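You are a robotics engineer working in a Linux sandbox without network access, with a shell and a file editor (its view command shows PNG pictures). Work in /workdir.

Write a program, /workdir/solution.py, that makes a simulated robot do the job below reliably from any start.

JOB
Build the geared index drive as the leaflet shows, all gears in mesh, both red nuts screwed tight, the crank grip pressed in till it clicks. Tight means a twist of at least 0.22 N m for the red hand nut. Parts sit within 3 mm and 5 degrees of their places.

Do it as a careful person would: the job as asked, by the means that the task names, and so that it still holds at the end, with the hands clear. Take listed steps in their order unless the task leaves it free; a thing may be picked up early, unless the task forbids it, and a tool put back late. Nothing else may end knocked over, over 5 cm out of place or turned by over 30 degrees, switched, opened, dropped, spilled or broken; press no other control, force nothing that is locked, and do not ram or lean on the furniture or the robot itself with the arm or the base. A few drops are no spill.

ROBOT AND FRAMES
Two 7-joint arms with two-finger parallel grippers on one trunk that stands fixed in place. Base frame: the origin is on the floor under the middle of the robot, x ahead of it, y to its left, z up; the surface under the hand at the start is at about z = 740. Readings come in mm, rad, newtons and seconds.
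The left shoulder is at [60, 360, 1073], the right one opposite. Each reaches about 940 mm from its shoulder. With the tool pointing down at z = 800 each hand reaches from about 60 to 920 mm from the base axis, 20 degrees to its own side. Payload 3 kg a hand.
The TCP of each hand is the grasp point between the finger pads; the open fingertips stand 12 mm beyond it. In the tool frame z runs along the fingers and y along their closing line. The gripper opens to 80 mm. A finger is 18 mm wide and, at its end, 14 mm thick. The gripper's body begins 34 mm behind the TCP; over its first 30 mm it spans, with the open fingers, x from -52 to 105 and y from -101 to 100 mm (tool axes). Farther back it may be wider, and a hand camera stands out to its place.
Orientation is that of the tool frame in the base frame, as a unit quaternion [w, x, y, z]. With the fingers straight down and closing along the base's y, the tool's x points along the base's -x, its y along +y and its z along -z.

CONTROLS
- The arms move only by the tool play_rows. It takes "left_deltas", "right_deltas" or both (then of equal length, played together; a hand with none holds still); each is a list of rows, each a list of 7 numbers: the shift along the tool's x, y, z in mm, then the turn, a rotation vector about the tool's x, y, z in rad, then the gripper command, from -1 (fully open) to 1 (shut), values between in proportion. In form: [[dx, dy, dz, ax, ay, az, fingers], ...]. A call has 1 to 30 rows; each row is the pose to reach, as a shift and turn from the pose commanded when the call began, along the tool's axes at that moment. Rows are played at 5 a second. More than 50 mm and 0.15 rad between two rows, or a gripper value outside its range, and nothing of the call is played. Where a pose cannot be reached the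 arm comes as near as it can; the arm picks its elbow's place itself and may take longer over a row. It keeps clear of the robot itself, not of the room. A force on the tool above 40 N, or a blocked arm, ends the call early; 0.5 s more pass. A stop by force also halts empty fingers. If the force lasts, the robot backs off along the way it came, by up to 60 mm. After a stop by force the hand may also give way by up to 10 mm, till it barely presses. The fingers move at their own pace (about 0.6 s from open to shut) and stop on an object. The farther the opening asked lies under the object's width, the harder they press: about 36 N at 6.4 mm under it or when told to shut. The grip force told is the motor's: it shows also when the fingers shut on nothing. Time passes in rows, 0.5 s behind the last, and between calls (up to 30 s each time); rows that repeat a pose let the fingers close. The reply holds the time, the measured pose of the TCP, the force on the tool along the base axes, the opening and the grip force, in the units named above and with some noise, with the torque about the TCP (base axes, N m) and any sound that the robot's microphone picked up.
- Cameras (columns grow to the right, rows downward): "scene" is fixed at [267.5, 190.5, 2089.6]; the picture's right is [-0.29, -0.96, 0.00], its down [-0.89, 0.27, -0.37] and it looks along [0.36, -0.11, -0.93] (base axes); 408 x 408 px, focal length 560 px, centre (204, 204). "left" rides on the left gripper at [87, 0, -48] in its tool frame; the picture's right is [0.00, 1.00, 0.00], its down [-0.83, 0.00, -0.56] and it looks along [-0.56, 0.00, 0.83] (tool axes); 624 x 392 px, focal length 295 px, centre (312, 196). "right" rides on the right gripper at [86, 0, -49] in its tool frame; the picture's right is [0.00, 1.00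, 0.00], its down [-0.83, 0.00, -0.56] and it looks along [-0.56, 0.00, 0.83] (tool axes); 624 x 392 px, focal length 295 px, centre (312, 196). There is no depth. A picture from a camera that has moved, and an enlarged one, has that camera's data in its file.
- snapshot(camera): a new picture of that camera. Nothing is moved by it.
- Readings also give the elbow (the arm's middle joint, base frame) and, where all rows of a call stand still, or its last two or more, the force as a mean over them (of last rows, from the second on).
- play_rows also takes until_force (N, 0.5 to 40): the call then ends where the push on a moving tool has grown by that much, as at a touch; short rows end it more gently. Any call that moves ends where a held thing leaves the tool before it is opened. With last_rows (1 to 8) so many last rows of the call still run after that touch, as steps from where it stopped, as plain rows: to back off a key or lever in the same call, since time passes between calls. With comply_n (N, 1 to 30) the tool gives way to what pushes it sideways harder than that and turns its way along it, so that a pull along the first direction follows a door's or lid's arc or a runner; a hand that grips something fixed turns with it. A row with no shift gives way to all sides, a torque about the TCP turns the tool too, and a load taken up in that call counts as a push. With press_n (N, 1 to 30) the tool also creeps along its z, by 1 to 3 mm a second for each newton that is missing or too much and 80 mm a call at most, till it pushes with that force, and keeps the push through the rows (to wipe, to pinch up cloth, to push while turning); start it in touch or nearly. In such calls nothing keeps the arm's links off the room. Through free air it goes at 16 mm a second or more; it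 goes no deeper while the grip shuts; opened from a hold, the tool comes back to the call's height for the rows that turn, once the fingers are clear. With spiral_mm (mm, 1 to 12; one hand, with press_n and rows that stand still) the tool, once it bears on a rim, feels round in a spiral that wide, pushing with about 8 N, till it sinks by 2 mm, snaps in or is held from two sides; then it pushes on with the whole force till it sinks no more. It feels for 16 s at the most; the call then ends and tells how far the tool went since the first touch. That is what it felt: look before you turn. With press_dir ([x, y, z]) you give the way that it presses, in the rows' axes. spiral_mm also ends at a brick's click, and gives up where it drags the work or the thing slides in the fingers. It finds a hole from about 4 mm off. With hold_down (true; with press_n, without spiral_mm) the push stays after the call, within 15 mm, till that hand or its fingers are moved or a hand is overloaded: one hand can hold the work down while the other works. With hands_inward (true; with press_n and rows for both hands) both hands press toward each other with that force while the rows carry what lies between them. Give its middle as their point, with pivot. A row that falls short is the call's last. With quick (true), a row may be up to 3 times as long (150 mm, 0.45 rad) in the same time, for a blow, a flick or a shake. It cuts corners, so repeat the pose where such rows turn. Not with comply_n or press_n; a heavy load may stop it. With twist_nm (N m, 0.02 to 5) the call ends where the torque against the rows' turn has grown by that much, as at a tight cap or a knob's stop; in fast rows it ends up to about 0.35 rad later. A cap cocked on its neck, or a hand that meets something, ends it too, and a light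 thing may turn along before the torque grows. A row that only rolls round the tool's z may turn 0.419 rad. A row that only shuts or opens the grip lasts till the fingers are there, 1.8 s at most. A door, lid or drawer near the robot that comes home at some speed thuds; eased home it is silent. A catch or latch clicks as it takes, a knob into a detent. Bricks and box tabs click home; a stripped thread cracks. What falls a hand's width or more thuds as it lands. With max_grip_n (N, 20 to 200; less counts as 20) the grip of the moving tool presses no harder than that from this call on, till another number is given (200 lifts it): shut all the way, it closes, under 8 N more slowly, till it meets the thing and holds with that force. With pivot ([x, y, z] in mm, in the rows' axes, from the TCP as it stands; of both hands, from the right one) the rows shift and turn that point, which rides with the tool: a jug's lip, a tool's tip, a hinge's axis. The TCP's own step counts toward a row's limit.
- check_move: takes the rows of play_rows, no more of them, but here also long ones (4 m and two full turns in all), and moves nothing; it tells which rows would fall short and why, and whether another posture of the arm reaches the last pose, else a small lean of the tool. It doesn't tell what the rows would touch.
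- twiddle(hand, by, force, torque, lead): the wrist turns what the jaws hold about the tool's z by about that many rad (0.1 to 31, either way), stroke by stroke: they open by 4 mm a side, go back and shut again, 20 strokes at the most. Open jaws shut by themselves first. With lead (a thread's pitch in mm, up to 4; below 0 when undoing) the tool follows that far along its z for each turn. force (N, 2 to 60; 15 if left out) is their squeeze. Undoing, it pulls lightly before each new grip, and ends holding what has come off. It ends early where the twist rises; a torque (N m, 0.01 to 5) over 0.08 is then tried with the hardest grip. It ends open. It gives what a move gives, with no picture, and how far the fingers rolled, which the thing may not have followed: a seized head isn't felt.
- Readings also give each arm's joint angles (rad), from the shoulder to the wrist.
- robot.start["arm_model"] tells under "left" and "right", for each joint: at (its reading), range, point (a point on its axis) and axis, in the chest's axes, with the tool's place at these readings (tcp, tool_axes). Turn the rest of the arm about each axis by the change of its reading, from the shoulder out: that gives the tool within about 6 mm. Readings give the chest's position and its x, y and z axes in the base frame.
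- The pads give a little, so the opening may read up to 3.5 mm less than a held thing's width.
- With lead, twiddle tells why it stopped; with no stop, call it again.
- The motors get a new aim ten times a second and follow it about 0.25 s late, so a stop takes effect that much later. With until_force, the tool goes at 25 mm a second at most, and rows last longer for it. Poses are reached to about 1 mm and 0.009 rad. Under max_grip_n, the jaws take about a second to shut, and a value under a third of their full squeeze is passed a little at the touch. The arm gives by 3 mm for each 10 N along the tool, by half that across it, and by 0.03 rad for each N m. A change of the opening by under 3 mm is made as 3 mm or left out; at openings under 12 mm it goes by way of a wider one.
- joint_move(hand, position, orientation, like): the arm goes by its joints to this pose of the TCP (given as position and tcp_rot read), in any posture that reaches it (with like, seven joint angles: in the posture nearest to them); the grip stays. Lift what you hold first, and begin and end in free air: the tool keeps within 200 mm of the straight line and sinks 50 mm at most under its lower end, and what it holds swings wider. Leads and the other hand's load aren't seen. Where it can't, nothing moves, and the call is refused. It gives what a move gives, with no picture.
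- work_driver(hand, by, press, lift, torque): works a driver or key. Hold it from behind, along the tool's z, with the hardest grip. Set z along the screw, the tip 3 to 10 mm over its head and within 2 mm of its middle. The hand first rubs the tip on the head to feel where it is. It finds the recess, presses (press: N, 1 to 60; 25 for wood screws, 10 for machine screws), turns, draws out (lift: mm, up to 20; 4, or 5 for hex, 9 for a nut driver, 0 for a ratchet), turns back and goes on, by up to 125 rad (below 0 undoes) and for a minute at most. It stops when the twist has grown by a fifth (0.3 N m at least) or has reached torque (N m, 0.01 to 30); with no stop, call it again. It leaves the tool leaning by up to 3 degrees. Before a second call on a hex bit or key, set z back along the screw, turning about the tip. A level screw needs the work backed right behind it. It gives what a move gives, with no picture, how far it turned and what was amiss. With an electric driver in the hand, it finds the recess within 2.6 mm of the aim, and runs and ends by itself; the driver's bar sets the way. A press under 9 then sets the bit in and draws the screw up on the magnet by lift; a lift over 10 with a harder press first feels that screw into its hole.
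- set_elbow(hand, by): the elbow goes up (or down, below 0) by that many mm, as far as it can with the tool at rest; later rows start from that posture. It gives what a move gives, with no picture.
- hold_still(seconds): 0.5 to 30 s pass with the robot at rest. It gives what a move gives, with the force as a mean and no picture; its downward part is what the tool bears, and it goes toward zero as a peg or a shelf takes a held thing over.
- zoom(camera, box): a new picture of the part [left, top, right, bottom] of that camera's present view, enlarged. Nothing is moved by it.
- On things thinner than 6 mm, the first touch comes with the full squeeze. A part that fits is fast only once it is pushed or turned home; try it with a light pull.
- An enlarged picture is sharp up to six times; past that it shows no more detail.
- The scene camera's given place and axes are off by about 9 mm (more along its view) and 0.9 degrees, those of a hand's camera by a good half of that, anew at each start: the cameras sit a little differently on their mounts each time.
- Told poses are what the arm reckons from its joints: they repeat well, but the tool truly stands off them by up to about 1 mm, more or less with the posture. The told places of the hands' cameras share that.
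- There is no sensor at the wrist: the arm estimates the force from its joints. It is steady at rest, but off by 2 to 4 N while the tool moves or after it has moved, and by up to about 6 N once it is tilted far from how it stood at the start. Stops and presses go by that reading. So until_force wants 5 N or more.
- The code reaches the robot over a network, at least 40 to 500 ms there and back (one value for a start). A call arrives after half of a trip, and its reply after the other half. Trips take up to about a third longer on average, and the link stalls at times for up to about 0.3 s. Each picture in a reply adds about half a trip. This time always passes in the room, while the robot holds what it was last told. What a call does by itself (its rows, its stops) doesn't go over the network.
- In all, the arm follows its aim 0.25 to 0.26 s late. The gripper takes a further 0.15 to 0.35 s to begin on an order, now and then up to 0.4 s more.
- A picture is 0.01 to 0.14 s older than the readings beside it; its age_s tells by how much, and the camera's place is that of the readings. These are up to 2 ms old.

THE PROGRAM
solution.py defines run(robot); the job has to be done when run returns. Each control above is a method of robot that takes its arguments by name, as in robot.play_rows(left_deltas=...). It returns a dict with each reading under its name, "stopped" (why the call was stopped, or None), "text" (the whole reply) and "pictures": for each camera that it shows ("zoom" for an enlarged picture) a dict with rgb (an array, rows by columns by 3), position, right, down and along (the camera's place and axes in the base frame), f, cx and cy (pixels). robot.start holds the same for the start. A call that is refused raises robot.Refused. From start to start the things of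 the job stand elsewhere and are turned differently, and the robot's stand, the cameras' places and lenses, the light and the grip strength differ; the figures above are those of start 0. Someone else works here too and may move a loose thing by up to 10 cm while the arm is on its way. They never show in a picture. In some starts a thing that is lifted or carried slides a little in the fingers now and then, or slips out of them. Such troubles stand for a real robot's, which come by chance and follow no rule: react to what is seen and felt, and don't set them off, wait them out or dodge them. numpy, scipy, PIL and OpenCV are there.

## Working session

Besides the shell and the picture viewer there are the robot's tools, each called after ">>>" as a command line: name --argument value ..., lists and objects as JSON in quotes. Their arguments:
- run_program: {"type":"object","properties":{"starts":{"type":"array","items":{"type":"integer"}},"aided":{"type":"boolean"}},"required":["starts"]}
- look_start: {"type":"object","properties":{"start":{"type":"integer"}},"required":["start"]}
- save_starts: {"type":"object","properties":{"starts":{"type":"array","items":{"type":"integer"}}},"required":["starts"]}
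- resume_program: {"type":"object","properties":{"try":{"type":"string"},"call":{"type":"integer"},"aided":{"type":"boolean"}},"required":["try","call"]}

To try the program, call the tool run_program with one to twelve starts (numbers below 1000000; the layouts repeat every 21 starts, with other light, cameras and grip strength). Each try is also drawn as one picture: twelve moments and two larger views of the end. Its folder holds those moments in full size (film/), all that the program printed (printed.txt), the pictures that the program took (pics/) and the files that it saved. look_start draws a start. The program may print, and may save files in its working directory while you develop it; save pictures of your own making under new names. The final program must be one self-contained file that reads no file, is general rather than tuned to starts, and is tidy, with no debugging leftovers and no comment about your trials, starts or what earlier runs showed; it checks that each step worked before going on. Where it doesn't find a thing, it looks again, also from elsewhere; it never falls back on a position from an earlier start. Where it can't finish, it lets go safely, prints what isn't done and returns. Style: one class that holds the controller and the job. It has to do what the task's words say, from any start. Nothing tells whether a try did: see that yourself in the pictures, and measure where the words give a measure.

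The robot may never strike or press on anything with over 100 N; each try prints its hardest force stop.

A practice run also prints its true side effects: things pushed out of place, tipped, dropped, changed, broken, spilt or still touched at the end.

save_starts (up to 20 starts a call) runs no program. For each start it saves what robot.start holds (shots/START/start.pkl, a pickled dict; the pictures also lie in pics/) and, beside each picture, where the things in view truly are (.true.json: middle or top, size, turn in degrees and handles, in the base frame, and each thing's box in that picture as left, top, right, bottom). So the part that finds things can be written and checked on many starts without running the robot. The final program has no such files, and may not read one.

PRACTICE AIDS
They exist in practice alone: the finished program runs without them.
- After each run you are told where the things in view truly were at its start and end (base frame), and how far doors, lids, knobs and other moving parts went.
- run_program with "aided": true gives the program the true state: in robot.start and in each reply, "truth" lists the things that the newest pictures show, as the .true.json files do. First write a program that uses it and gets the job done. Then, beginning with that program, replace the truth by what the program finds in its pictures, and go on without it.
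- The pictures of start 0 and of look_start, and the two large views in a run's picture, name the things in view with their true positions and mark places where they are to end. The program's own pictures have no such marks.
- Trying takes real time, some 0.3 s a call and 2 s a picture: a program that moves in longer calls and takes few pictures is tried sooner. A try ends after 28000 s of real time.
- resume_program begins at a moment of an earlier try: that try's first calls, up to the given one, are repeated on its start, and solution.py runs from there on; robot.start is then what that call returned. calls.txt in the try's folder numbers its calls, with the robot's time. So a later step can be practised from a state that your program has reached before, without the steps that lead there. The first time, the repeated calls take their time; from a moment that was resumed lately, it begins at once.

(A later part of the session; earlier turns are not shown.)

```bash
cd /workdir && cat job.py | sed -n 880,1192p
```

```text
        self.put_down(part.hand)

    def slide_plan(self, part, cloud):
        """The shortest way to slide the bridge to where it can be taken by its middle: hand, hold and poses."""
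        start, way, body = part.pose, part.sort.grasps[0], bounds(part.sort)
        low = cloud[cloud[:, 2] < self.bench_level() + 16]
        presses = []
        for hand, tilt, spot, angle in product(SIDE, (16, 24, 32, 40, 46), (0, 40, -40, 85, -85, 103, -103), (90, -90)):
            hold = tool_pose((spot, 0, part.sort.height), np.radians(angle), -np.radians(tilt)) @ frame((9, 0, -FINGERTIP))
            if self.reaches(hand, start @ hold, 12) and self.hand_gap(start @ hold, SLIDE_OPENING, cloud) > 4:
                presses.append((hand, hold))
        holds = [hold_pose(way, angle) for angle in way.angles]
        shifts = product(range(-130, 1, 10), range(-380, 381, 20), np.radians((0, 5, -5, 10, -10, 20, -20, 35, -35)))
        for x, y, turn in sorted(shifts, key=lambda s: np.hypot(s[0], s[1]) + 200 * abs(s[2])):
            goal = flat(*start[:3, 3] + (x, y, 0), yaw_of(start) + turn)
            if not any(self.reaches("left", goal @ hold, 16) for hold in holds) or box_gap(low, goal, body) < 4:
                continue
            if self.hand_gap(goal @ holds[0], way.width + 14, low) < 4 or not self.direct_plan(part, goal, cloud):
                continue
            for pace in (1, 2, 4):
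                poses = [flat(*start[:3, 3] + (x * t ** pace, y * t, 0), yaw_of(start) + turn * t ** pace)
                         for t in np.linspace(0, 1, 29)[1:]]
                if min(box_gap(low, pose, body) for pose in poses[2:]) < 2.5:
                    continue
                for hand, hold in presses:
                    if all(self.reaches(hand, pose @ hold, 12) and self.hand_gap(pose @ hold, SLIDE_OPENING, cloud) > 4
                           for pose in poses[::-3]):
                        return hand, hold, poses
        raise RuntimeError(f"no way to slide the {part.sort.name} within reach")

    def slide(self, part):
        """The bridge lies too far off to be grasped: clear the way and draw it nearer with the fingertips."""
        loose = [p for p in self.loose(part) if p.sort is not GRIP and self.ferry_plan(p, p.pose)]
        hand, hold, poses = self.slide_plan(part, self.obstacles(part, *loose))
        self.note("slide", hand, part.pose @ hold, "to", poses[-1])  #DBG
        for other in loose:
            cloud = apply(other.pose, other.sort.cloud)
            if (min(min(box_gap(cloud, pose, bounds(part.sort)), self.hand_gap(pose @ hold, SLIDE_OPENING, cloud))
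                    for pose in poses) < 6 or not self.direct_plan(part, poses[-1], cloud)):
                self.ferry(other)
                return
        self.take_turn(hand)
        self.jaw[hand] = SLIDE_OPENING
        self.travel(hand, raised(part.pose @ hold, 40))
        self.confirm(hand, part)
        self.move(hand, raised(part.pose @ hold, 7), 15)
        self.rise(hand, -12, 2, until_force=6)
        start = self.tool(hand)
        hold = inverse(part.pose) @ start
        self.bear(hand, [inverse(start) @ pose @ hold for pose in poses], 10)
        self.note("slid", self.tool(hand), self.state[f"{hand}_contact_force"])  #DBG
        part.pose = self.tool(hand) @ inverse(hold)
        part.pose = flat(*part.pose[:2, 3], self.bench_level(), yaw_of(part.pose))
        self.rise(hand, 90)
        self.relocate(hand, part)

    def in_place(self, part):
        """Whether a part that got away has come to rest just where it belongs."""
        off = part.pose[:3, 3] - self.seats(part)[0][:3, 3]
        return (part.sort is not GRIP and lean_of(part.pose) < 0.1 and norm(off[:2]) < 3
                and -3 < off[2] < (10 if part.sort is NUT else 2.8))

    def fittable(self, part):
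        """Whether a held part can go to its place as it is held."""
        hold = inverse(part.pose)
        return ((part.sort is GRIP or hold[2, 2] < -0.9)
                and self.best_seat(part, part.hand, hold, self.opening(part.hand), self.obstacles()))

    def fetch(self, part):
        """Get the part into a hand that can fit it, by way of the bench if need be."""
        for _ in range(16):
            if part.fitted or part.hand and self.fittable(part):
                return
            held = [p for p in self.parts if p.hand]
            lost = [p for p in self.parts if p.pose is None and (p is part or p.last_seen is not None)]
            on_base = [p for p in self.loose(part)
                       if self.ground(p.pose[:3, 3]) == self.base[2, 3] and self.ferry_plan(p, p.pose)]
            if held:
                self.put_down(held[0].hand)
            elif lost:
                self.search(lost[0])
            elif on_base:
                self.ferry(on_base[0])
            elif self.in_place(part):
                part.pose, part.fitted = inverse(self.base) @ part.pose, True
            elif plan := self.direct_plan(part, part.pose):
                self.note("direct", part.sort.name, plan[0], plan[1].hand, plan[1].tilt, part.pose @ plan[1].hold)  #DBG
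                self.pick(part, plan[1])
            elif part.sort is BRIDGE and not leans(part.pose) and part.pose[2, 3] < self.bench_level() + 4:
                self.slide(part)
            else:
                self.ferry(part)
        raise RuntimeError(f"the {part.sort.name} couldn't be brought within reach")

    def marks(self, part):
        """Groups of world points on what the part goes onto."""
        if part.sort.name in SQUARE_FITS:
            mate = part.mate
            ring = mate.sort.solids[-1].holes[1] if part.sort is GRIP else mate.sort.solids[-1].outline
            ring = 1.3 * (ring - ring.mean(0)) + ring.mean(0)
            return [apply(self.pose_of(mate), np.c_[ring, np.full(4, mate.sort.height + 0.5)])]
        return [apply(self.base, [(x + dx, y + dy, top - dz) for dx, dy in circle(6)[::8] for dz in (0, 10)])
                for x, y, top in ((LEFT_STUD, RIGHT_STUD) if part.sort is BRIDGE else (part.pin,))]

    def sight(self, hand, part, over):
        """From near the pose over, where the held part doesn't hide it, measure the place that it goes to."""
        marks, cloud, options = self.marks(part), self.obstacles(), []
        for back, side, up in product((0, 25, 50, 75), (0, 40, -40, 75, -75), (20, 45, 75)):
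            tool = flat(*apply(flat(0, 0, 0, heading(over)), (back, side, up))) @ over
            if self.reaches(hand, tool, 15) and self.gap(hand, tool, cloud) > 10:
                camera = self.screened([self.camera_at(hand, tool)], BASE)[0]
                seen = in_sight(camera, np.vstack(marks), 15).mean()
                options.append((norm(np.array([back, side, up])) / 400 - seen * len(marks), tool))
        if not options:
            raise RuntimeError("no place to look from")
        self.travel(hand, min(options, key=lambda option: option[0])[1])
        views = [self.look(hand, marks[0])] if part.sort.name in SQUARE_FITS else self.measure_base(hand, marks)
        if part.mate and self.measure_fitted(part.mate, views) < 0.45 and part.sort.name in SQUARE_FITS:
            raise RuntimeError(f"the {part.mate.sort.name} doesn't show clearly")

    def aim(self, hand, part):
        """Where the tool must be with the held part in its place, and how far short of that it must stop."""
        best = self.best_seat(part, hand, inverse(part.pose), self.opening(hand), self.obstacles())
        if best is None:
            raise RuntimeError(f"the {part.sort.name} can't be fitted as it is held")
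        return best[1] @ inverse(part.pose), best[2]

    def height_over(self, hand, goal):
        return self.tool(hand)[2, 3] - goal[2, 3]

    def insert(self, hand, part):
        """Line the held part up over its place and lower it as far as it goes; returns the tool's pose at the seat."""
        entry = self.entry(part)
        clear = max(entry, 76 - part.level if part.sort.radius > 40 else 0)
        self.sight(hand, part, raised(self.aim(hand, part)[0], clear))
        self.travel(hand, raised(self.aim(hand, part)[0], clear + 17))
        if not self.measure_hold(hand):
            raise RuntimeError(f"the {part.sort.name} doesn't show clearly in the fingers")
        goal, short = self.aim(hand, part)
        self.move(hand, raised(goal, clear + 12), 15)
        self.close_in(hand, goal, (entry + 7, entry + 4.5, entry + 2.5))
        self.note("lined up", self.tool(hand)[:3, 3] - goal[:3, 3], np.degrees(turn_of(self.tool(hand) @ inverse(goal))), "short", short)  #DBG
        enough = {"nut": 9, "crank grip": 6.5}.get(part.sort.name, short + 4)
        for attempt in range(5):
            if attempt or not self.rise(hand, -6, 1, until_force=7):
                self.rise(hand, (short or -1) - self.height_over(hand, goal), 2.5, until_force=9)
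            self.note("lowered", self.tool(hand)[:3, 3] - goal[:3, 3], self.state[f"{hand}_contact_force"], self.state[f"{hand}_moment"])  #DBG
            if self.height_over(hand, goal) > enough and attempt < 4:
                self.ease_in(hand, part, goal, attempt)
            if self.height_over(hand, goal) < enough:
                return goal
        self.rise(hand, entry + 25 - self.height_over(hand, goal), 5)
        raise RuntimeError(f"the {part.sort.name} didn't go down")

    def ease_in(self, hand, part, goal, attempt):
        """Turn a gear that stands on its mate's teeth; else, under a light push, feel round or turn to and fro."""
        height, axis = self.height_over(hand, goal), part.pose @ frame((-13 if part.sort is ARM else 0, 0, 0))
        if part.sort.name in ("crank gear", "index gear") and height < 15:
            turn = flat(0, 0, 0, part.sort.pitch * (0.12, -0.12, 0.3, -0.3)[attempt])
            self.rise(hand, 15 - height, 2)
            self.move(hand, raised(goal @ axis @ turn @ inverse(axis), 15), 2)
        elif attempt % 2 == 0 and (part.sort.name in SQUARE_FITS or height > self.entry(part) - 5):
            self.bear(hand, [np.eye(4)] * 3, 8, spiral_mm=3)
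        else:
            swing = min(0.09, (0.6 if part.sort is BRIDGE else 4) / part.sort.radius)
            turns = swing * np.sin(np.linspace(0, 4 * np.pi, 21)[1:]) * np.linspace(0.4, 1.1, 20)
            self.bear(hand, [axis @ flat(0, 0, 0, a) @ inverse(axis) for a in turns], 6)
        self.note("eased", attempt, self.tool(hand)[:3, 3] - goal[:3, 3], self.tool(hand), self.state[f"{hand}_contact_force"])  #DBG

    def inspect(self, hand, part):
        """See that a part just let go of has come to rest in its place."""
        part.pose = flat(*part.pose[:2, 3], part.level, yaw_of(part.pose))
        for attempt in range(3):
            if attempt:
                self.view_of(hand, apply(self.pose_of(part), part.sort.middle), 200, (0, 0.3, -1.0)[attempt])
            share = self.measure_fitted(part, [self.look(hand, apply(self.pose_of(part), part.sort.cloud))], 2)
            seated = share > 0.45 and abs(part.pose[2, 3] - part.level) < 2.8
            part.pose[2, 3] = part.level
            if seated:
                return
        self.lose(part)
        raise RuntimeError(f"the {part.sort.name} isn't seated")

    def screw(self, part):
        """Take the nut squarely where it sits on its stud, and run it down till it takes the torque on the bridge."""
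        way, seat = NUT.grasps[0], self.base @ flat(*part.pin[:2], part.level, yaw_of(part.pose))
        options = [(hand, seat @ hold_pose(way, angle)) for hand, angle in product(SIDE, way.angles)]
        hand, goal = min(options, key=lambda o: self.strain(*o, 9) + 5 * (o[0] != self.active) + 99 * (not self.reaches(*o)))
        height = part.pose[2, 3] - part.level
        self.take_turn(hand)
        self.jaw[hand] = way.width + 13.0
        self.travel(hand, raised(goal, height + 35))
        self.close_in(hand, goal, (height + 18, height + 8, height), until_force=9)
        tight = False
        for _ in range(8):
            reply = self.call("twiddle", hand=hand, by=31, force=15, torque=NUT_TORQUE, lead=THREAD_PITCH)
            self.note("twiddled", self.tool(hand), self.height_over(hand, goal), self.opening(hand), reply[f"{hand}_contact_force"], reply[f"{hand}_moment"])  #DBG
            height, why = self.height_over(hand, goal), reply["stopped"] or ""
            resists = "torque asked" in why
            tight, gone = resists and height < 2.5, "nothing" in why or height < -4
            if tight or gone:
                break
            if resists:
                self.call("twiddle", hand=hand, by=-2, force=15, torque=2 * NUT_TORQUE, lead=-THREAD_PITCH)
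        part.pose = flat(*part.pin[:2], part.level + max(0, height), heading(self.tool(hand)) - yaw_of(self.base))
        self.set_jaws(hand, 48)
        self.rise(hand, 35, 10)
        if gone:
            self.lose(part)
        if not tight:
            raise RuntimeError("the nut didn't get tight")

    def press(self, hand, part, goal):
        """Rock the grip in under a growing push till it clicks, since the arm tips and jams a straight push."""
        hinge = inverse(self.tool(hand)) @ self.pose_of(part.mate)
        for force, rock in ((13, 4), (16, 5), (20, 6), (25, 6), (30, 7), (30, 7)):
            turns = np.radians(rock) * np.array([0, 0, 0.35, 0.7, 1, 1, 0.7, 0.35, 0, 0, -0.25, 0, 0])
            reply = self.bear(hand, [hinge @ frame(turn=(0, a, 0)) @ inverse(hinge) for a in turns], force)
            self.note("pressed", force, self.tool(hand), self.height_over(hand, goal), reply[f"{hand}_contact_force"])  #DBG
            if reply.get("heard") and ("snap" in reply["heard"] or "click" in reply["heard"]):
                self.rise(hand, 0.3 * force, 2)
                self.move(hand, raised(goal, -1), 2)
                self.let_go(hand, True)
                return
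        self.rise(hand, 45, 3)
        raise RuntimeError("the crank grip didn't click")

    def level_crank(self, hand):
        """Seat the crank arm again with the fingertips, as pressing the grip leaves it wedged aslant."""
        grip = self.parts[-1]
        for _ in range(3):
            arm = self.pose_of(grip.mate)
            spot = min((arm @ tool_pose((-20, 0, ARM.height + FINGERTIP), yaw) for yaw in (0, np.pi)),
                       key=lambda tool: abs(self.roll(hand, tool)[0]))
            self.jaw[hand] = 0.0
            self.travel(hand, raised(spot, 55))
            self.move(hand, raised(spot, 9), 10)
            self.move(hand, raised(spot, -3), 2, until_force=8)
            self.note("tip", self.height_over(hand, spot), self.state[f"{hand}_contact_force"])  #DBG
            if self.height_over(hand, spot) > 2:
                self.bear(hand, [np.eye(4)] * 6, 12)
            self.move(hand, frame(2 * arm[:3, 0]) @ self.tool(hand), 1)
            self.rise(hand, 6, 0.7)
            self.rise(hand, 50)
            self.view_of(hand, apply(self.pose_of(grip), GRIP.middle), 200, yaw_of(arm) - np.pi / 2, np.radians(-25))
            grip.pose = inverse(self.base) @ self.seats(grip)[0]
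            views = self.screened([self.look(hand, apply(self.pose_of(grip), GRIP.cloud))], grip)
            pose, share = fit_pose(views, GRIP, self.pose_of(grip), (1.5, 1.5, 1, 0.06, 0.06, 0), (4, 3, 2, 1, 0.6, 0.5))
            self.note("lean", share, pose, "local", inverse(self.base) @ pose, views=views, sort=GRIP)  #DBG
            if share > 0.6 and lean_of(pose) < np.radians(4.5):
                return
        raise RuntimeError("the crank doesn't stand upright")

    def fit(self, part):
        """One step of the leaflet, checked."""
        self.fetch(part)
        if hand := part.hand:
            goal = self.insert(hand, part)
            if part.sort is GRIP:
                self.press(hand, part, goal)
            else:
                self.let_go(hand, True, max(35, self.entry(part) - self.height_over(hand, goal)))
        if part.sort is NUT:
            self.screw(part)
        if part.sort is GRIP:
            self.level_crank("left")
        else:
            self.inspect(self.active, part)
        part.done = True

    def persist(self, step, *arguments, tries=10):
        """Do a step, and again after each trouble; returns whether it worked."""
        for attempt in range(tries):
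            try:
                self.recover(attempt)
                step(*arguments)
                return True
            except Exception as trouble:
                self.note("" if isinstance(trouble, RuntimeError) else traceback.format_exc())  #DBG
                print(f"Trouble: {trouble}")
        return False

    def recover(self, attempt):
        """After trouble: lift low hands clear, and now and then take a fresh grasp and a fresh look round."""
        for hand in SIDE if attempt else ():
            low = self.bench_level() + 150 - self.tool(hand)[2, 3]
            if low > 0 and self.spare_reach(hand, raised(self.tool(hand), low)) > 5:
                self.rise(hand, low, 8)
            if attempt % 2 == 0 and self.held(hand) and self.held(hand).sort is not GRIP:
                self.put_down(hand)
        if attempt % 3 == 2 and self.bench is not None:
            self.refresh([view for hand in SIDE if not self.held(hand) for view in self.view_side(hand)])

    def stand_back(self):
        """Put down whatever is still held and take both hands clear."""
        for hand in SIDE:
            if self.held(hand):
                self.put_down(hand)
            self.park(hand)

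    def build(self, first=0, last=99):
        for part in self.parts[first:last]:
            if not self.persist(self.fit, part):
                return
            self.checkpoint(part)  #DBG

    def run(self):
        if self.bench is not None or self.persist(self.survey, tries=3):
            self.checkpoint(None)  #DBG
            self.build(sum(part.done for part in self.parts))
        self.persist(self.stand_back, tries=3)
        missing = [part.sort.name for part in self.parts if not part.done]
        print("Not done: " + ", ".join(missing) if missing else "The drive is built.")
```

```bash
cd /workdir && cat parts.py stray.py
```

```text
# ---------------------------------------------------------------- the kit

def gear(teeth, holes=()):
    """A module 4 gear wheel with a tooth on its x axis."""
    flank = np.array([(-5.1, 2.65), (-2.5, 2.75), (0, 2.45), (2, 1.8), (3.6, 1.0)]) + [2 * teeth, 0]
    tooth = np.vstack([flank * [1, -1], flank[::-1]]) @ [1, 1j]
    ring = np.concatenate([tooth * np.exp(2j * np.pi * k / teeth) for k in range(teeth)])
    return prism(np.c_[ring.real, ring.imag], 0, 12, holes, sides=False)


def lobed():
    a = np.linspace(0, 2 * np.pi, 72, endpoint=False)
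    return np.c_[np.cos(a), np.sin(a)] * (16.45 + 1.95 * np.cos(6 * a))[:, None]


def ring_mark(radius, z, at=(0, 0)):
    return prism(circle(radius, at), z - 0.1, z, rims=(1,), sides=False)


def surface_points(solids, step=4.0):
    """Points over a shape's sides and tops, for keeping clear of it."""
    points = []
    for solid in solids:
        ring = ring_samples(solid.outline, step)[0]
        for z in np.linspace(solid.low, solid.high, int((solid.high - solid.low) / 7) + 2):
            points.append(np.c_[ring, np.full(len(ring), z)])
        stride = int(2 * step / solid.cell)
        top = np.argwhere(solid.mask[::stride, ::stride])[:, ::-1] * stride * solid.cell + solid.origin
        points.append(np.c_[top, np.full(len(top), solid.high)])
    return np.vstack(points)


def grasp(width, floor, middle, step=None, first=0.0):
    """Jaws across width, with their tips at height floor and their hold about height middle.

    The closing line lies at first plus any multiple of step degrees (any way if None).
    """
    angles = np.radians(first + np.arange(0, 360, step or 15))
    return SimpleNamespace(width=width, floor=floor, middle=middle, angles=angles)


def kind(name, solids, face, colour, folds, grasps=()):
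    """A sort of thing. face indexes the solid whose top is looked for; it looks the same in folds turns (0: round)."""
    cloud = surface_points(solids)
    corners = len(solids[face].outline)
    pitch = 2 * np.pi / (corners // 10 if corners > 100 else max(2, folds))
    height, radius = max(solid.high for solid in solids), norm(cloud[:, :2]).max()
    return SimpleNamespace(name=name, solids=solids, face=solids[face], colour=np.array(colour), folds=folds,
                           pitch=pitch, grasps=grasps, cloud=cloud, height=height, radius=radius,
                           middle=np.array([0, 0, height / 2]), extent=np.hypot(radius, height / 2))


# Pins of the base, from the middle of its top: x, y, height.
LEFT_STUD, MIDDLE_AXLE, INDEX_AXLE, RIGHT_STUD = (-112, 20, 72), (-45, 20, 52), (39, 20, 52), (118, 20, 72)
CRANK_AXLE = (-81, -42.35, 44)
PINS = LEFT_STUD, MIDDLE_AXLE, INDEX_AXLE, RIGHT_STUD, CRANK_AXLE
BASE_HEIGHT, BOARD_HEIGHT = 18.0, 9.0
BORE = circle(4.2)

# Colours are log(R/G), log(B/G) and log brightness, each less the bench top's.
BASE = kind("base", [prism(oblong(315.9, 206.3), -18, -6.2, sides=False),
                     prism(oblong(289.4, 179.7), -6.2, -0.5, rims=(1,), sides=False)]
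            + [prism(circle(4, pin[:2]), 0, pin[2] - 1) for pin in PINS]
            + [ring_mark(3, pin[2], pin[:2]) for pin in PINS], 0, (0.26, -0.45, 0.45), 1)
BOARD = kind("peg board", [prism(oblong(195, 125), 0, BOARD_HEIGHT)], 0, (0.3, -0.44, 0.08), 2)
BOARD.cloud = np.vstack([BOARD.cloud, list(product((-63, -57, -3, 3, 57, 63), (-35, -30, 30, 35), (16, 23)))])
WHITE_SPACER = kind("white spacer", [prism(circle(11.93), 0, 8, [BORE])], 0, (0.18, -0.18, 0.62), 0,
                    [grasp(24, 2, 5)])
BLUE_SPACER = kind("blue spacer", [prism(circle(11.93), 0, 21, [BORE])], 0, (-0.27, 0.27, -0.16), 0,
                   [grasp(24, 6, 13)])
MIDDLE_GEAR = kind("middle gear", [gear(24), prism(oblong(17.8, 17.8), 12, 24, [BORE])],
                   0, (0.27, -0.54, 0.3), 4, [grasp(18, 13.5, 19, 90)])
CRANK_GEAR = kind("crank gear", [gear(12), prism(circle(12.95), 12, 28),
                                 prism(oblong(17.8, 17.8), 28, 40, [BORE])],
                  0, (0.56, -0.55, -0.14), 4, [grasp(18, 29.5, 35, 90), grasp(26, 14, 21), grasp(54, 2.2, 7, 30, 15)])
PINION = kind("pinion", [gear(12, [oblong(18.8, 18.8)])], 0, (0.45, -0.39, -0.41), 4,
              [grasp(54, 2.2, 7, 30, 15)])
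INDEX_GEAR = kind("index gear", [gear(30), prism(circle(14.95), 12, 23.5, [BORE])]
                  + [prism(apply(flat(0, 0, 0, k * np.pi / 3), np.c_[oblong(14.8, 3.7, (42, 0)), np.zeros(4)])[:, :2],
                           11.9, 12, rims=(1,), sides=False) for k in range(6)],
                  0, (0.23, -0.37, 0.45), 6, [grasp(30, 13.5, 18.5)])
PILLAR = kind("pillar", [prism(circle(9.95), 0, 45, [circle(4.4)])], 0, (0.38, -0.47, 0.2), 0,
              [grasp(20, 31, 38)])
BRIDGE = kind("bridge", [prism(oblong(261.5, 27.8), 0.3, 12, [circle(4.5, (x, 0)) for x in (-115, -48, 36, 115)])],
              0, (0.56, -0.51, -0.05), 1, [grasp(28, 2.2, 7, 180, 90)])
NUT = kind("nut", [prism(circle(9.1), 0, 6.6, rims=(0,)), prism(lobed(), 6.6, 18.4), ring_mark(5.5, 19)],
           1, (0.97, -0.34, -0.12), 6, [grasp(33, 4, 12, 60, 30)])
ARM = kind("crank arm", [prism(oblong(57.8, 31.8), 0, 12, [oblong(18.9, 18.9, (-13, 0)), oblong(8.6, 8.6, (17, 0))])],
           0, (0.25, -0.39, 0.38), 1, [grasp(32, 2.2, 7, 180, 90), grasp(58, 2.2, 7, 180)])
GRIP = kind("crank grip", turned([(0, 0), (0, 3.1), (0.8, 3.9), (10, 3.9), (10, 8), (13.9, 8), (19.1, 10.45),
                                  (38.9, 10.45), (40.5, 9.3), (42, 6.2), (42, 0)])
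            + [prism(circle(10.2), 38.5, 40, rims=(), sides=False)], -1, (0.4, -0.35, -0.62), 0, [grasp(21, 24, 31)])

SQUARE_FITS = "pinion", "crank arm", "crank grip"
SLEEVES = "white spacer", "blue spacer", "pillar"
ON_BOARD = *SLEEVES, "crank grip"
TWO_FACED = *SLEEVES, "pinion", "bridge", "crank arm"
BROAD = "middle gear", "index gear", "bridge"

# The greatest lean in degrees from which a part rights itself, then the leans at which it stays lying.
RESTING = {"white spacer": (45, 90), "blue spacer": (30, 90), "pillar": (10, 90), "nut": (26, 41, 90, 180),
           "crank gear": (48, 125), "crank grip": (10, 90)}


# ---------------------------------------------------------------- finding things

def tones(image):
    logs = np.log(image + 6)
    return np.dstack([logs[..., 0] - logs[..., 1], logs[..., 2] - logs[..., 1], np.log(image.mean(2) + 6)])


def bench_tones(view):
    """The view's colours measured against those of the blue bench top."""
    colours = tones(view.image)
    blueness = colours[..., 1] - colours[..., 0]
    return colours - np.median(colours[blueness > np.percentile(blueness, 97) - 0.25], axis=0)


def is_bench(colours):
    return (np.abs(colours[..., 1] - colours[..., 0]) < 0.3) & (colours[..., 2] > -1.0)


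def likeness(colours, colour):
    return np.exp(-0.5 * (((colours - colour) / [0.11, 0.11, 0.35]) ** 2).sum(-1))


def plan_view(view, z, cell):
    """A level grid of world points at height z under the view, their pixels, and which are in the picture."""
    eye, along = view.pose[:3, 3], view.pose[:3, 2]
    centre = eye + along * (z - eye[2]) / along[2]
    steps = np.arange(-1, 1, cell / (1.1 * (eye[2] - z) + 40)) * (1.1 * (eye[2] - z) + 40)
    points = np.stack([*np.meshgrid(centre[0] + steps, centre[1] + steps), np.full((len(steps),) * 2, z)], -1)
    pixels = project(view, points)
    inside = np.all((pixels > 1) & (pixels < view.size - 2), axis=-1)
    return points, pixels, inside


def candidates(view, sort, level, count=4):
    """Likely upright poses of a thing whose origin is at height level, by its top's outline and colour."""
    cell = 1.2 if sort.radius < 70 else 2.0
    face = sort.face
    points, pixels, inside = plan_view(view, level + face.high, cell)
    layers = np.dstack([edge_field(sample(view.image, pixels)), likeness(sample(bench_tones(view), pixels), sort.colour)])
    layers = cv2.GaussianBlur(np.float32(layers * inside[..., None]), (0, 0), 0.8)
    rim, tangents = (np.vstack(v) @ [1, 1j] for v in zip(*(ring_samples(r, cell) for r in [face.outline] + face.holes)))
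    stride = max(1, int(cell / face.cell))
    top = (np.argwhere(face.mask[::stride, ::stride])[:, ::-1] * stride * face.cell + face.origin) @ [1, 1j]
    half = int(np.abs(rim).max() / cell) + 2
    yaws = np.arange(0, sort.pitch, 1.6 / half) if sort.folds else [0.0]
    best, best_yaw = np.full(inside.shape, -9.0), np.zeros(inside.shape)
    for yaw in yaws:
        turn = np.exp(1j * yaw)
        pattern = np.zeros((2 * half + 1, 2 * half + 1, 3), np.float32)
        normals = -(tangents * turn) ** 2
        for layer, spots, values in ((0, rim, normals.real), (1, rim, normals.imag), (2, top, 0.6)):
            spots = spots * turn / cell + half * (1 + 1j)
            np.add.at(pattern[..., layer], (np.rint(spots.imag).astype(int), np.rint(spots.real).astype(int)),
                      values / len(spots))
        score = np.pad(cv2.matchTemplate(layers, pattern, cv2.TM_CCORR), half)
        best_yaw[score > best] = yaw
        best = np.maximum(best, score)
    found = []
    for _ in range(count):
        row, column = np.unravel_index(best.argmax(), best.shape)
        if best[row, column] < 0.45:
            break
        found.append(flat(*points[row, column, :2], level, best_yaw[row, column]))
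        cv2.circle(best, (int(column), int(row)), min(half, 15), -9, -1)
    return found


def top_likeness(view, sort, pose):
    """How well the colour of the thing's top, where it shows, suits its sort."""
    face = sort.face
    stride = max(1, int(np.sqrt(face.mask.sum() / 300)))
    top = np.argwhere(face.mask[::stride, ::stride])[:, ::-1] * stride * face.cell + face.origin
    top = np.c_[top, np.full(len(top), face.high)]
    top = apply(pose, top[~hidden(top, apply(inverse(pose), view.pose[:3, 3]), sort.solids)])
    top = top[in_sight(view, top)]
    if len(top) < 20:
        return 0.0
    colour = np.median(sample(bench_tones(view), project(view, top)[None])[0], axis=0)
    top_likeness.last = colour  #DBG
    return likeness(colour, sort.colour)


def fit_pose(views, sort, pose, spread, reaches):
    """Refine a pose; spread is how far it may be off along and about the world's x, y and z."""
    spread = np.array(spread, float)
    free, middle = np.flatnonzero(spread), frame(apply(pose, sort.middle))

    def model(x, view=None):
        change = np.zeros(6)
        change[free] = x
        return middle @ frame(change[:3], change[3:]) @ inverse(middle) @ pose

    x, share = fit_edges(views, sort.solids, model, spread[free], reaches)
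    return model(x), share


def fit_any_turn(views, sort, pose, spread, reaches):
    """Refine a pose, trying each turn in which the outline alone looks the same."""
    starts = product((0, 6, -6, 12, -12) if sort is BRIDGE else (0,), (0, 0.35, -0.35) if sort is NUT else (0,))
    pose, share = max((fit_pose(views, sort, pose @ flat(x, 0, 0, a), spread, reaches) for x, a in starts),
                      key=lambda fit: fit[1])
    turns = np.arange(sort.pitch, 2 * np.pi / sort.folds - 0.01, sort.pitch) if sort.folds else []
    if share < 0.4 or not len(turns):
        return pose, share
    other = max((fit_pose(views, sort, pose @ flat(0, 0, 0, a), spread, reaches[-2:]) for a in turns),
                key=lambda fit: fit[1])
    return other if other[1] > share + 0.01 else (pose, share)


def find(view, sort, level):
    """Things of this sort standing at this level in the view, as (merit, pose), the best first."""
    found = []
    for pose in candidates(view, sort, level):
        pose, share = fit_any_turn([view], sort, pose, (3, 3, 1.5, 0, 0, 0.05), (3, 2, 1.5))
        if share > 0.45 and in_sight(view, apply(pose, sort.cloud)).mean() > 0.6:
            found.append((share * top_likeness(view, sort, pose) ** 0.3, pose))
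    return sorted(found, key=lambda f: -f[0])


# ---------------------------------------------------------------- finding things that have fallen

def fill_hull(canvas, view, points, value):
    points = points[apply(inverse(view.pose), points)[:, 2] > 15]
    if len(points) > 2:
        cv2.fillConvexPoly(canvas, cv2.convexHull(np.int32(project(view, points).round())), value)


def corners_of(solid):
    return np.vstack([np.c_[solid.outline, np.full(len(solid.outline), z)] for z in (solid.low, solid.high)])


def signs_of(view, sort, top, leaflet):
    """Per pixel, from -1 to 1, how much it is like this sort and unlike the known things; 0 where there's no telling.

    top and leaflet are points that outline the bench top and the leaflet.
    """
    owner, plain = np.zeros(view.size[::-1], np.uint8), [1]
    fill_hull(owner, view, top, 1)
    fill_hull(owner, view, leaflet, 0)
    solids = [(solid, pose) for solids, pose in view.blockers for solid in solids]
    for i, (solid, pose) in enumerate(sorted(solids, key=lambda s: apply(s[1], (0, 0, s[0].high))[2]), 2):
        fill_hull(owner, view, apply(pose, corners_of(solid)), 0 if any(solid is finger for finger in view.fingers) else i)
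        plain += [i] * (solid is BASE.solids[1] or solid is BOARD.face)
    colours, unlike = bench_tones(view), np.zeros(owner.shape)
    for i in np.unique(owner):
        unlike[owner == i] = norm((colours[owner == i] - np.median(colours[owner == i], axis=0)) / [0.05, 0.07, 0.4])
    square, plain = np.ones((7, 7), np.uint8), np.isin(owner, plain)
    inner = plain & (cv2.erode(owner, square) == cv2.dilate(owner, square))
    edges = cv2.morphologyEx(norm(edge_field(view.image)) * inner, cv2.MORPH_CLOSE, np.ones((15, 15), np.uint8))
    like = np.exp(-0.5 * (((colours - sort.colour + [0, 0, 0.25]) / [0.16, 0.2, 0.7]) ** 4).sum(-1))
    odd = np.where(plain, np.maximum(unlike - 1, 2 * edges - 0.6), unlike / 3 - 1).clip(0, 1)
    signs = np.where(plain, 2 * like * odd - 1, like * (0.3 + odd) - 0.3)
    return np.float32(signs * (owner > 0))


def support(views, points, blur):
    """The views' mean sign at each world point, blurred by so many pixels."""
    total = 0
    for view in views:
        signs = np.pad(cv2.GaussianBlur(view.signs, (0, 0), blur), 1)
        pixels = (project(view, points) + 1.5).clip(0, view.size + 1).astype(int)
        total = total + signs[pixels[..., 1], pixels[..., 0]]
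    return total / len(views)


def likely_spots(views, sort, top, count):
    """Places over the bench top where the views show something of this sort, the likeliest first."""
    low, high = top.min(0), top.max(0) + [0, 0, 100]
    grid = np.stack(np.meshgrid(*(np.arange(a + 5, b, 5) for a, b in zip(low, high))), -1).reshape(-1, 3)
    merit = support(views, grid, np.clip(sort.radius / 2.5, 4, 12)) - (grid[:, 2] - low[2]) / 600
    spots = []
    while len(spots) < count and merit.max() > 0.15 / len(views):
        spots.append(grid[merit.argmax()])
        merit[norm(grid[:, :2] - spots[-1][:2]) < min(sort.radius, 40) + 10] = -9
    return spots


def patch_of(view, spot, radius, cell):
    """The part of a view round a spot at cell mm a pixel, with edge directions and signs as its layers."""
    scale = cell * view.f / norm(spot - view.pose[:3, 3])
    half = int(radius / cell)
    steps = np.arange(-half, half + 1) * scale
    middle = project(view, spot)
    pixels = np.dstack(np.meshgrid(middle[0] + steps, middle[1] + steps))
    inside = np.all((pixels > 1) & (pixels < view.size - 2), axis=-1)
    image, signs = (sample(cv2.GaussianBlur(layer, (0, 0), 0.4 * scale), pixels) for layer in (view.image, view.signs))
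    layers = cv2.GaussianBlur(np.float32(np.dstack([edge_field(image), signs]) * inside[..., None]), (0, 0), 1.0)
    return SimpleNamespace(pose=view.pose, f=view.f / scale, centre=(view.centre - middle) / scale + half,
                           size=np.array([2 * half + 1] * 2), blockers=[], layers=layers, cell=cell)


def match(patch, sort, pose, shifts):
    """How well the thing's edges and silhouette suit the patch, for each shift of the pose."""
    _, pixels, normals, _ = visible_edges(patch, sort.solids, pose, 1.5)
    if len(pixels) < 8:
        return np.zeros(len(shifts))
    pattern, cover = np.zeros(patch.layers.shape, np.float32), np.zeros(patch.size, np.uint8)
    for solid in sort.solids:
        fill_hull(cover, patch, apply(pose, corners_of(solid)), 1)
    columns, rows = np.rint(pixels).astype(int).T
    doubled = (normals @ [1, 1j]) ** 2 / (len(pixels) + 10)
    np.add.at(pattern, (rows, columns), np.c_[doubled.real, doubled.imag, np.zeros(len(pixels))])
    pattern[..., 2] = cover * 0.4 * patch.cell ** 2 / (sort.radius * (sort.radius + 1.5 * sort.height))
    left, top, width, height = cv2.boundingRect(np.uint8(pattern.any(2)))
    scores = np.pad(cv2.matchTemplate(patch.layers, pattern[top:top + height, left:left + width], cv2.TM_CCORR), 1)
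    middle = apply(pose, sort.middle)
    moved = project(patch, middle + shifts) - project(patch, middle) + [left + 1, top + 1]
    return sample(scores, moved[None])[0]


def tumbled_poses(views, sort, spot, level, count):
    """Poses of any attitude near a spot that suit the views, by a random search that narrows."""
    chance = np.random.default_rng(0)
    levers = np.array([norm(np.cross(sort.cloud - sort.middle, axis)).max() for axis in np.eye(3)])
    turns = Rotation.random(9000, random_state=0)
    turns = turns[turns.as_matrix()[:, 2, 2] > (0.9 if sort.name in BROAD else -1)][:400]
    found = [(0, frame(spot, turn) @ frame(-sort.middle)) for turn in turns.as_rotvec()]
    for keep, copies, width, cell in ((400, 1, 10 + sort.extent / 2, 2.0), (40, 6, 6, 1.4), (20, 6, 3, 1.0)):
        patches = [patch_of(view, spot, 2.5 * sort.extent + 20, cell) for view in views]
        shifts = np.array(list(product(np.arange(-width, width + 0.1, max(cell, width / 8)), repeat=3)))
        seeds, found = distinct(sort, found, keep, 2 * cell * (copies > 1)), []
        for pose, copy in product(seeds, range(copies)):
            pose = pose @ frame(sort.middle, chance.normal(0, 2 * cell / levers * (copy > 0))) @ frame(-sort.middle)
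            sunk = level - 3 - apply(pose, sort.cloud)[:, 2].min() - shifts[:, 2]
            merit = np.mean([match(patch, sort, pose, shifts) for patch in patches], axis=0) - sunk.clip(0, None) / 30
            found.append((merit.max(), frame(shifts[merit.argmax()]) @ pose))
    return distinct(sort, found, count, 3)


def distinct(sort, found, count, apart):
    """The best poses of (merit, pose) pairs that differ from each other by so many mm."""
    poses = []
    for _, pose in sorted(found, key=lambda f: -f[0]):
        pose = right_way_up(sort, pose)
        if len(poses) < count and (not apart or all(unlikeness(sort, pose, other) > apart for other in poses)):
            poses.append(pose)
    return poses


def flipped(sort, pose):
    """The thing turned over, with its main body staying where it is."""
    return pose @ frame((0, 0, sort.face.low + sort.face.high), (np.pi, 0, 0))


def right_way_up(sort, pose):
    """A thing whose two faces are alike never lies upside down."""
    return flipped(sort, pose) if sort.name in TWO_FACED and pose[2, 2] < 0 else pose


def unlikeness(sort, one, other):
    """How far apart two poses are in mm, apart from a turn about the thing's own axis if that hardly shows."""
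    ends = [(0, 0, sort.middle[2] + z) for z in (-sort.radius, sort.radius)]
    ends += [(sort.radius, 0, 0)] * (sort.folds == 1)
    return norm(apply(one, ends) - apply(other, ends)).max()


def find_tumbled(views, sort, spot, level):
    """The pose near a spot, of any attitude, that suits the views best, and the share of its edges that show."""
    spread = 4, 4, 4, *[min(0.2, 5 / sort.radius)] * 3
    fits = [fit_pose(views, sort, pose, spread, (3, 2, 1.5)) for pose in tumbled_poses(views, sort, spot, level, 8)]
    fits = [fit_any_turn(views, sort, pose, spread, (2, 1.5, 1)) for pose, _ in sorted(fits, key=lambda f: -f[1])[:3]]
    pose, share = max(fits, key=lambda fit: fit[1])
    if sort is NUT:
        other = fit_any_turn(views, sort, flipped(sort, pose), spread, (2, 1.5, 1))
        pose, share = other if other[1] > share else (pose, share)
    return right_way_up(sort, pose), share
```

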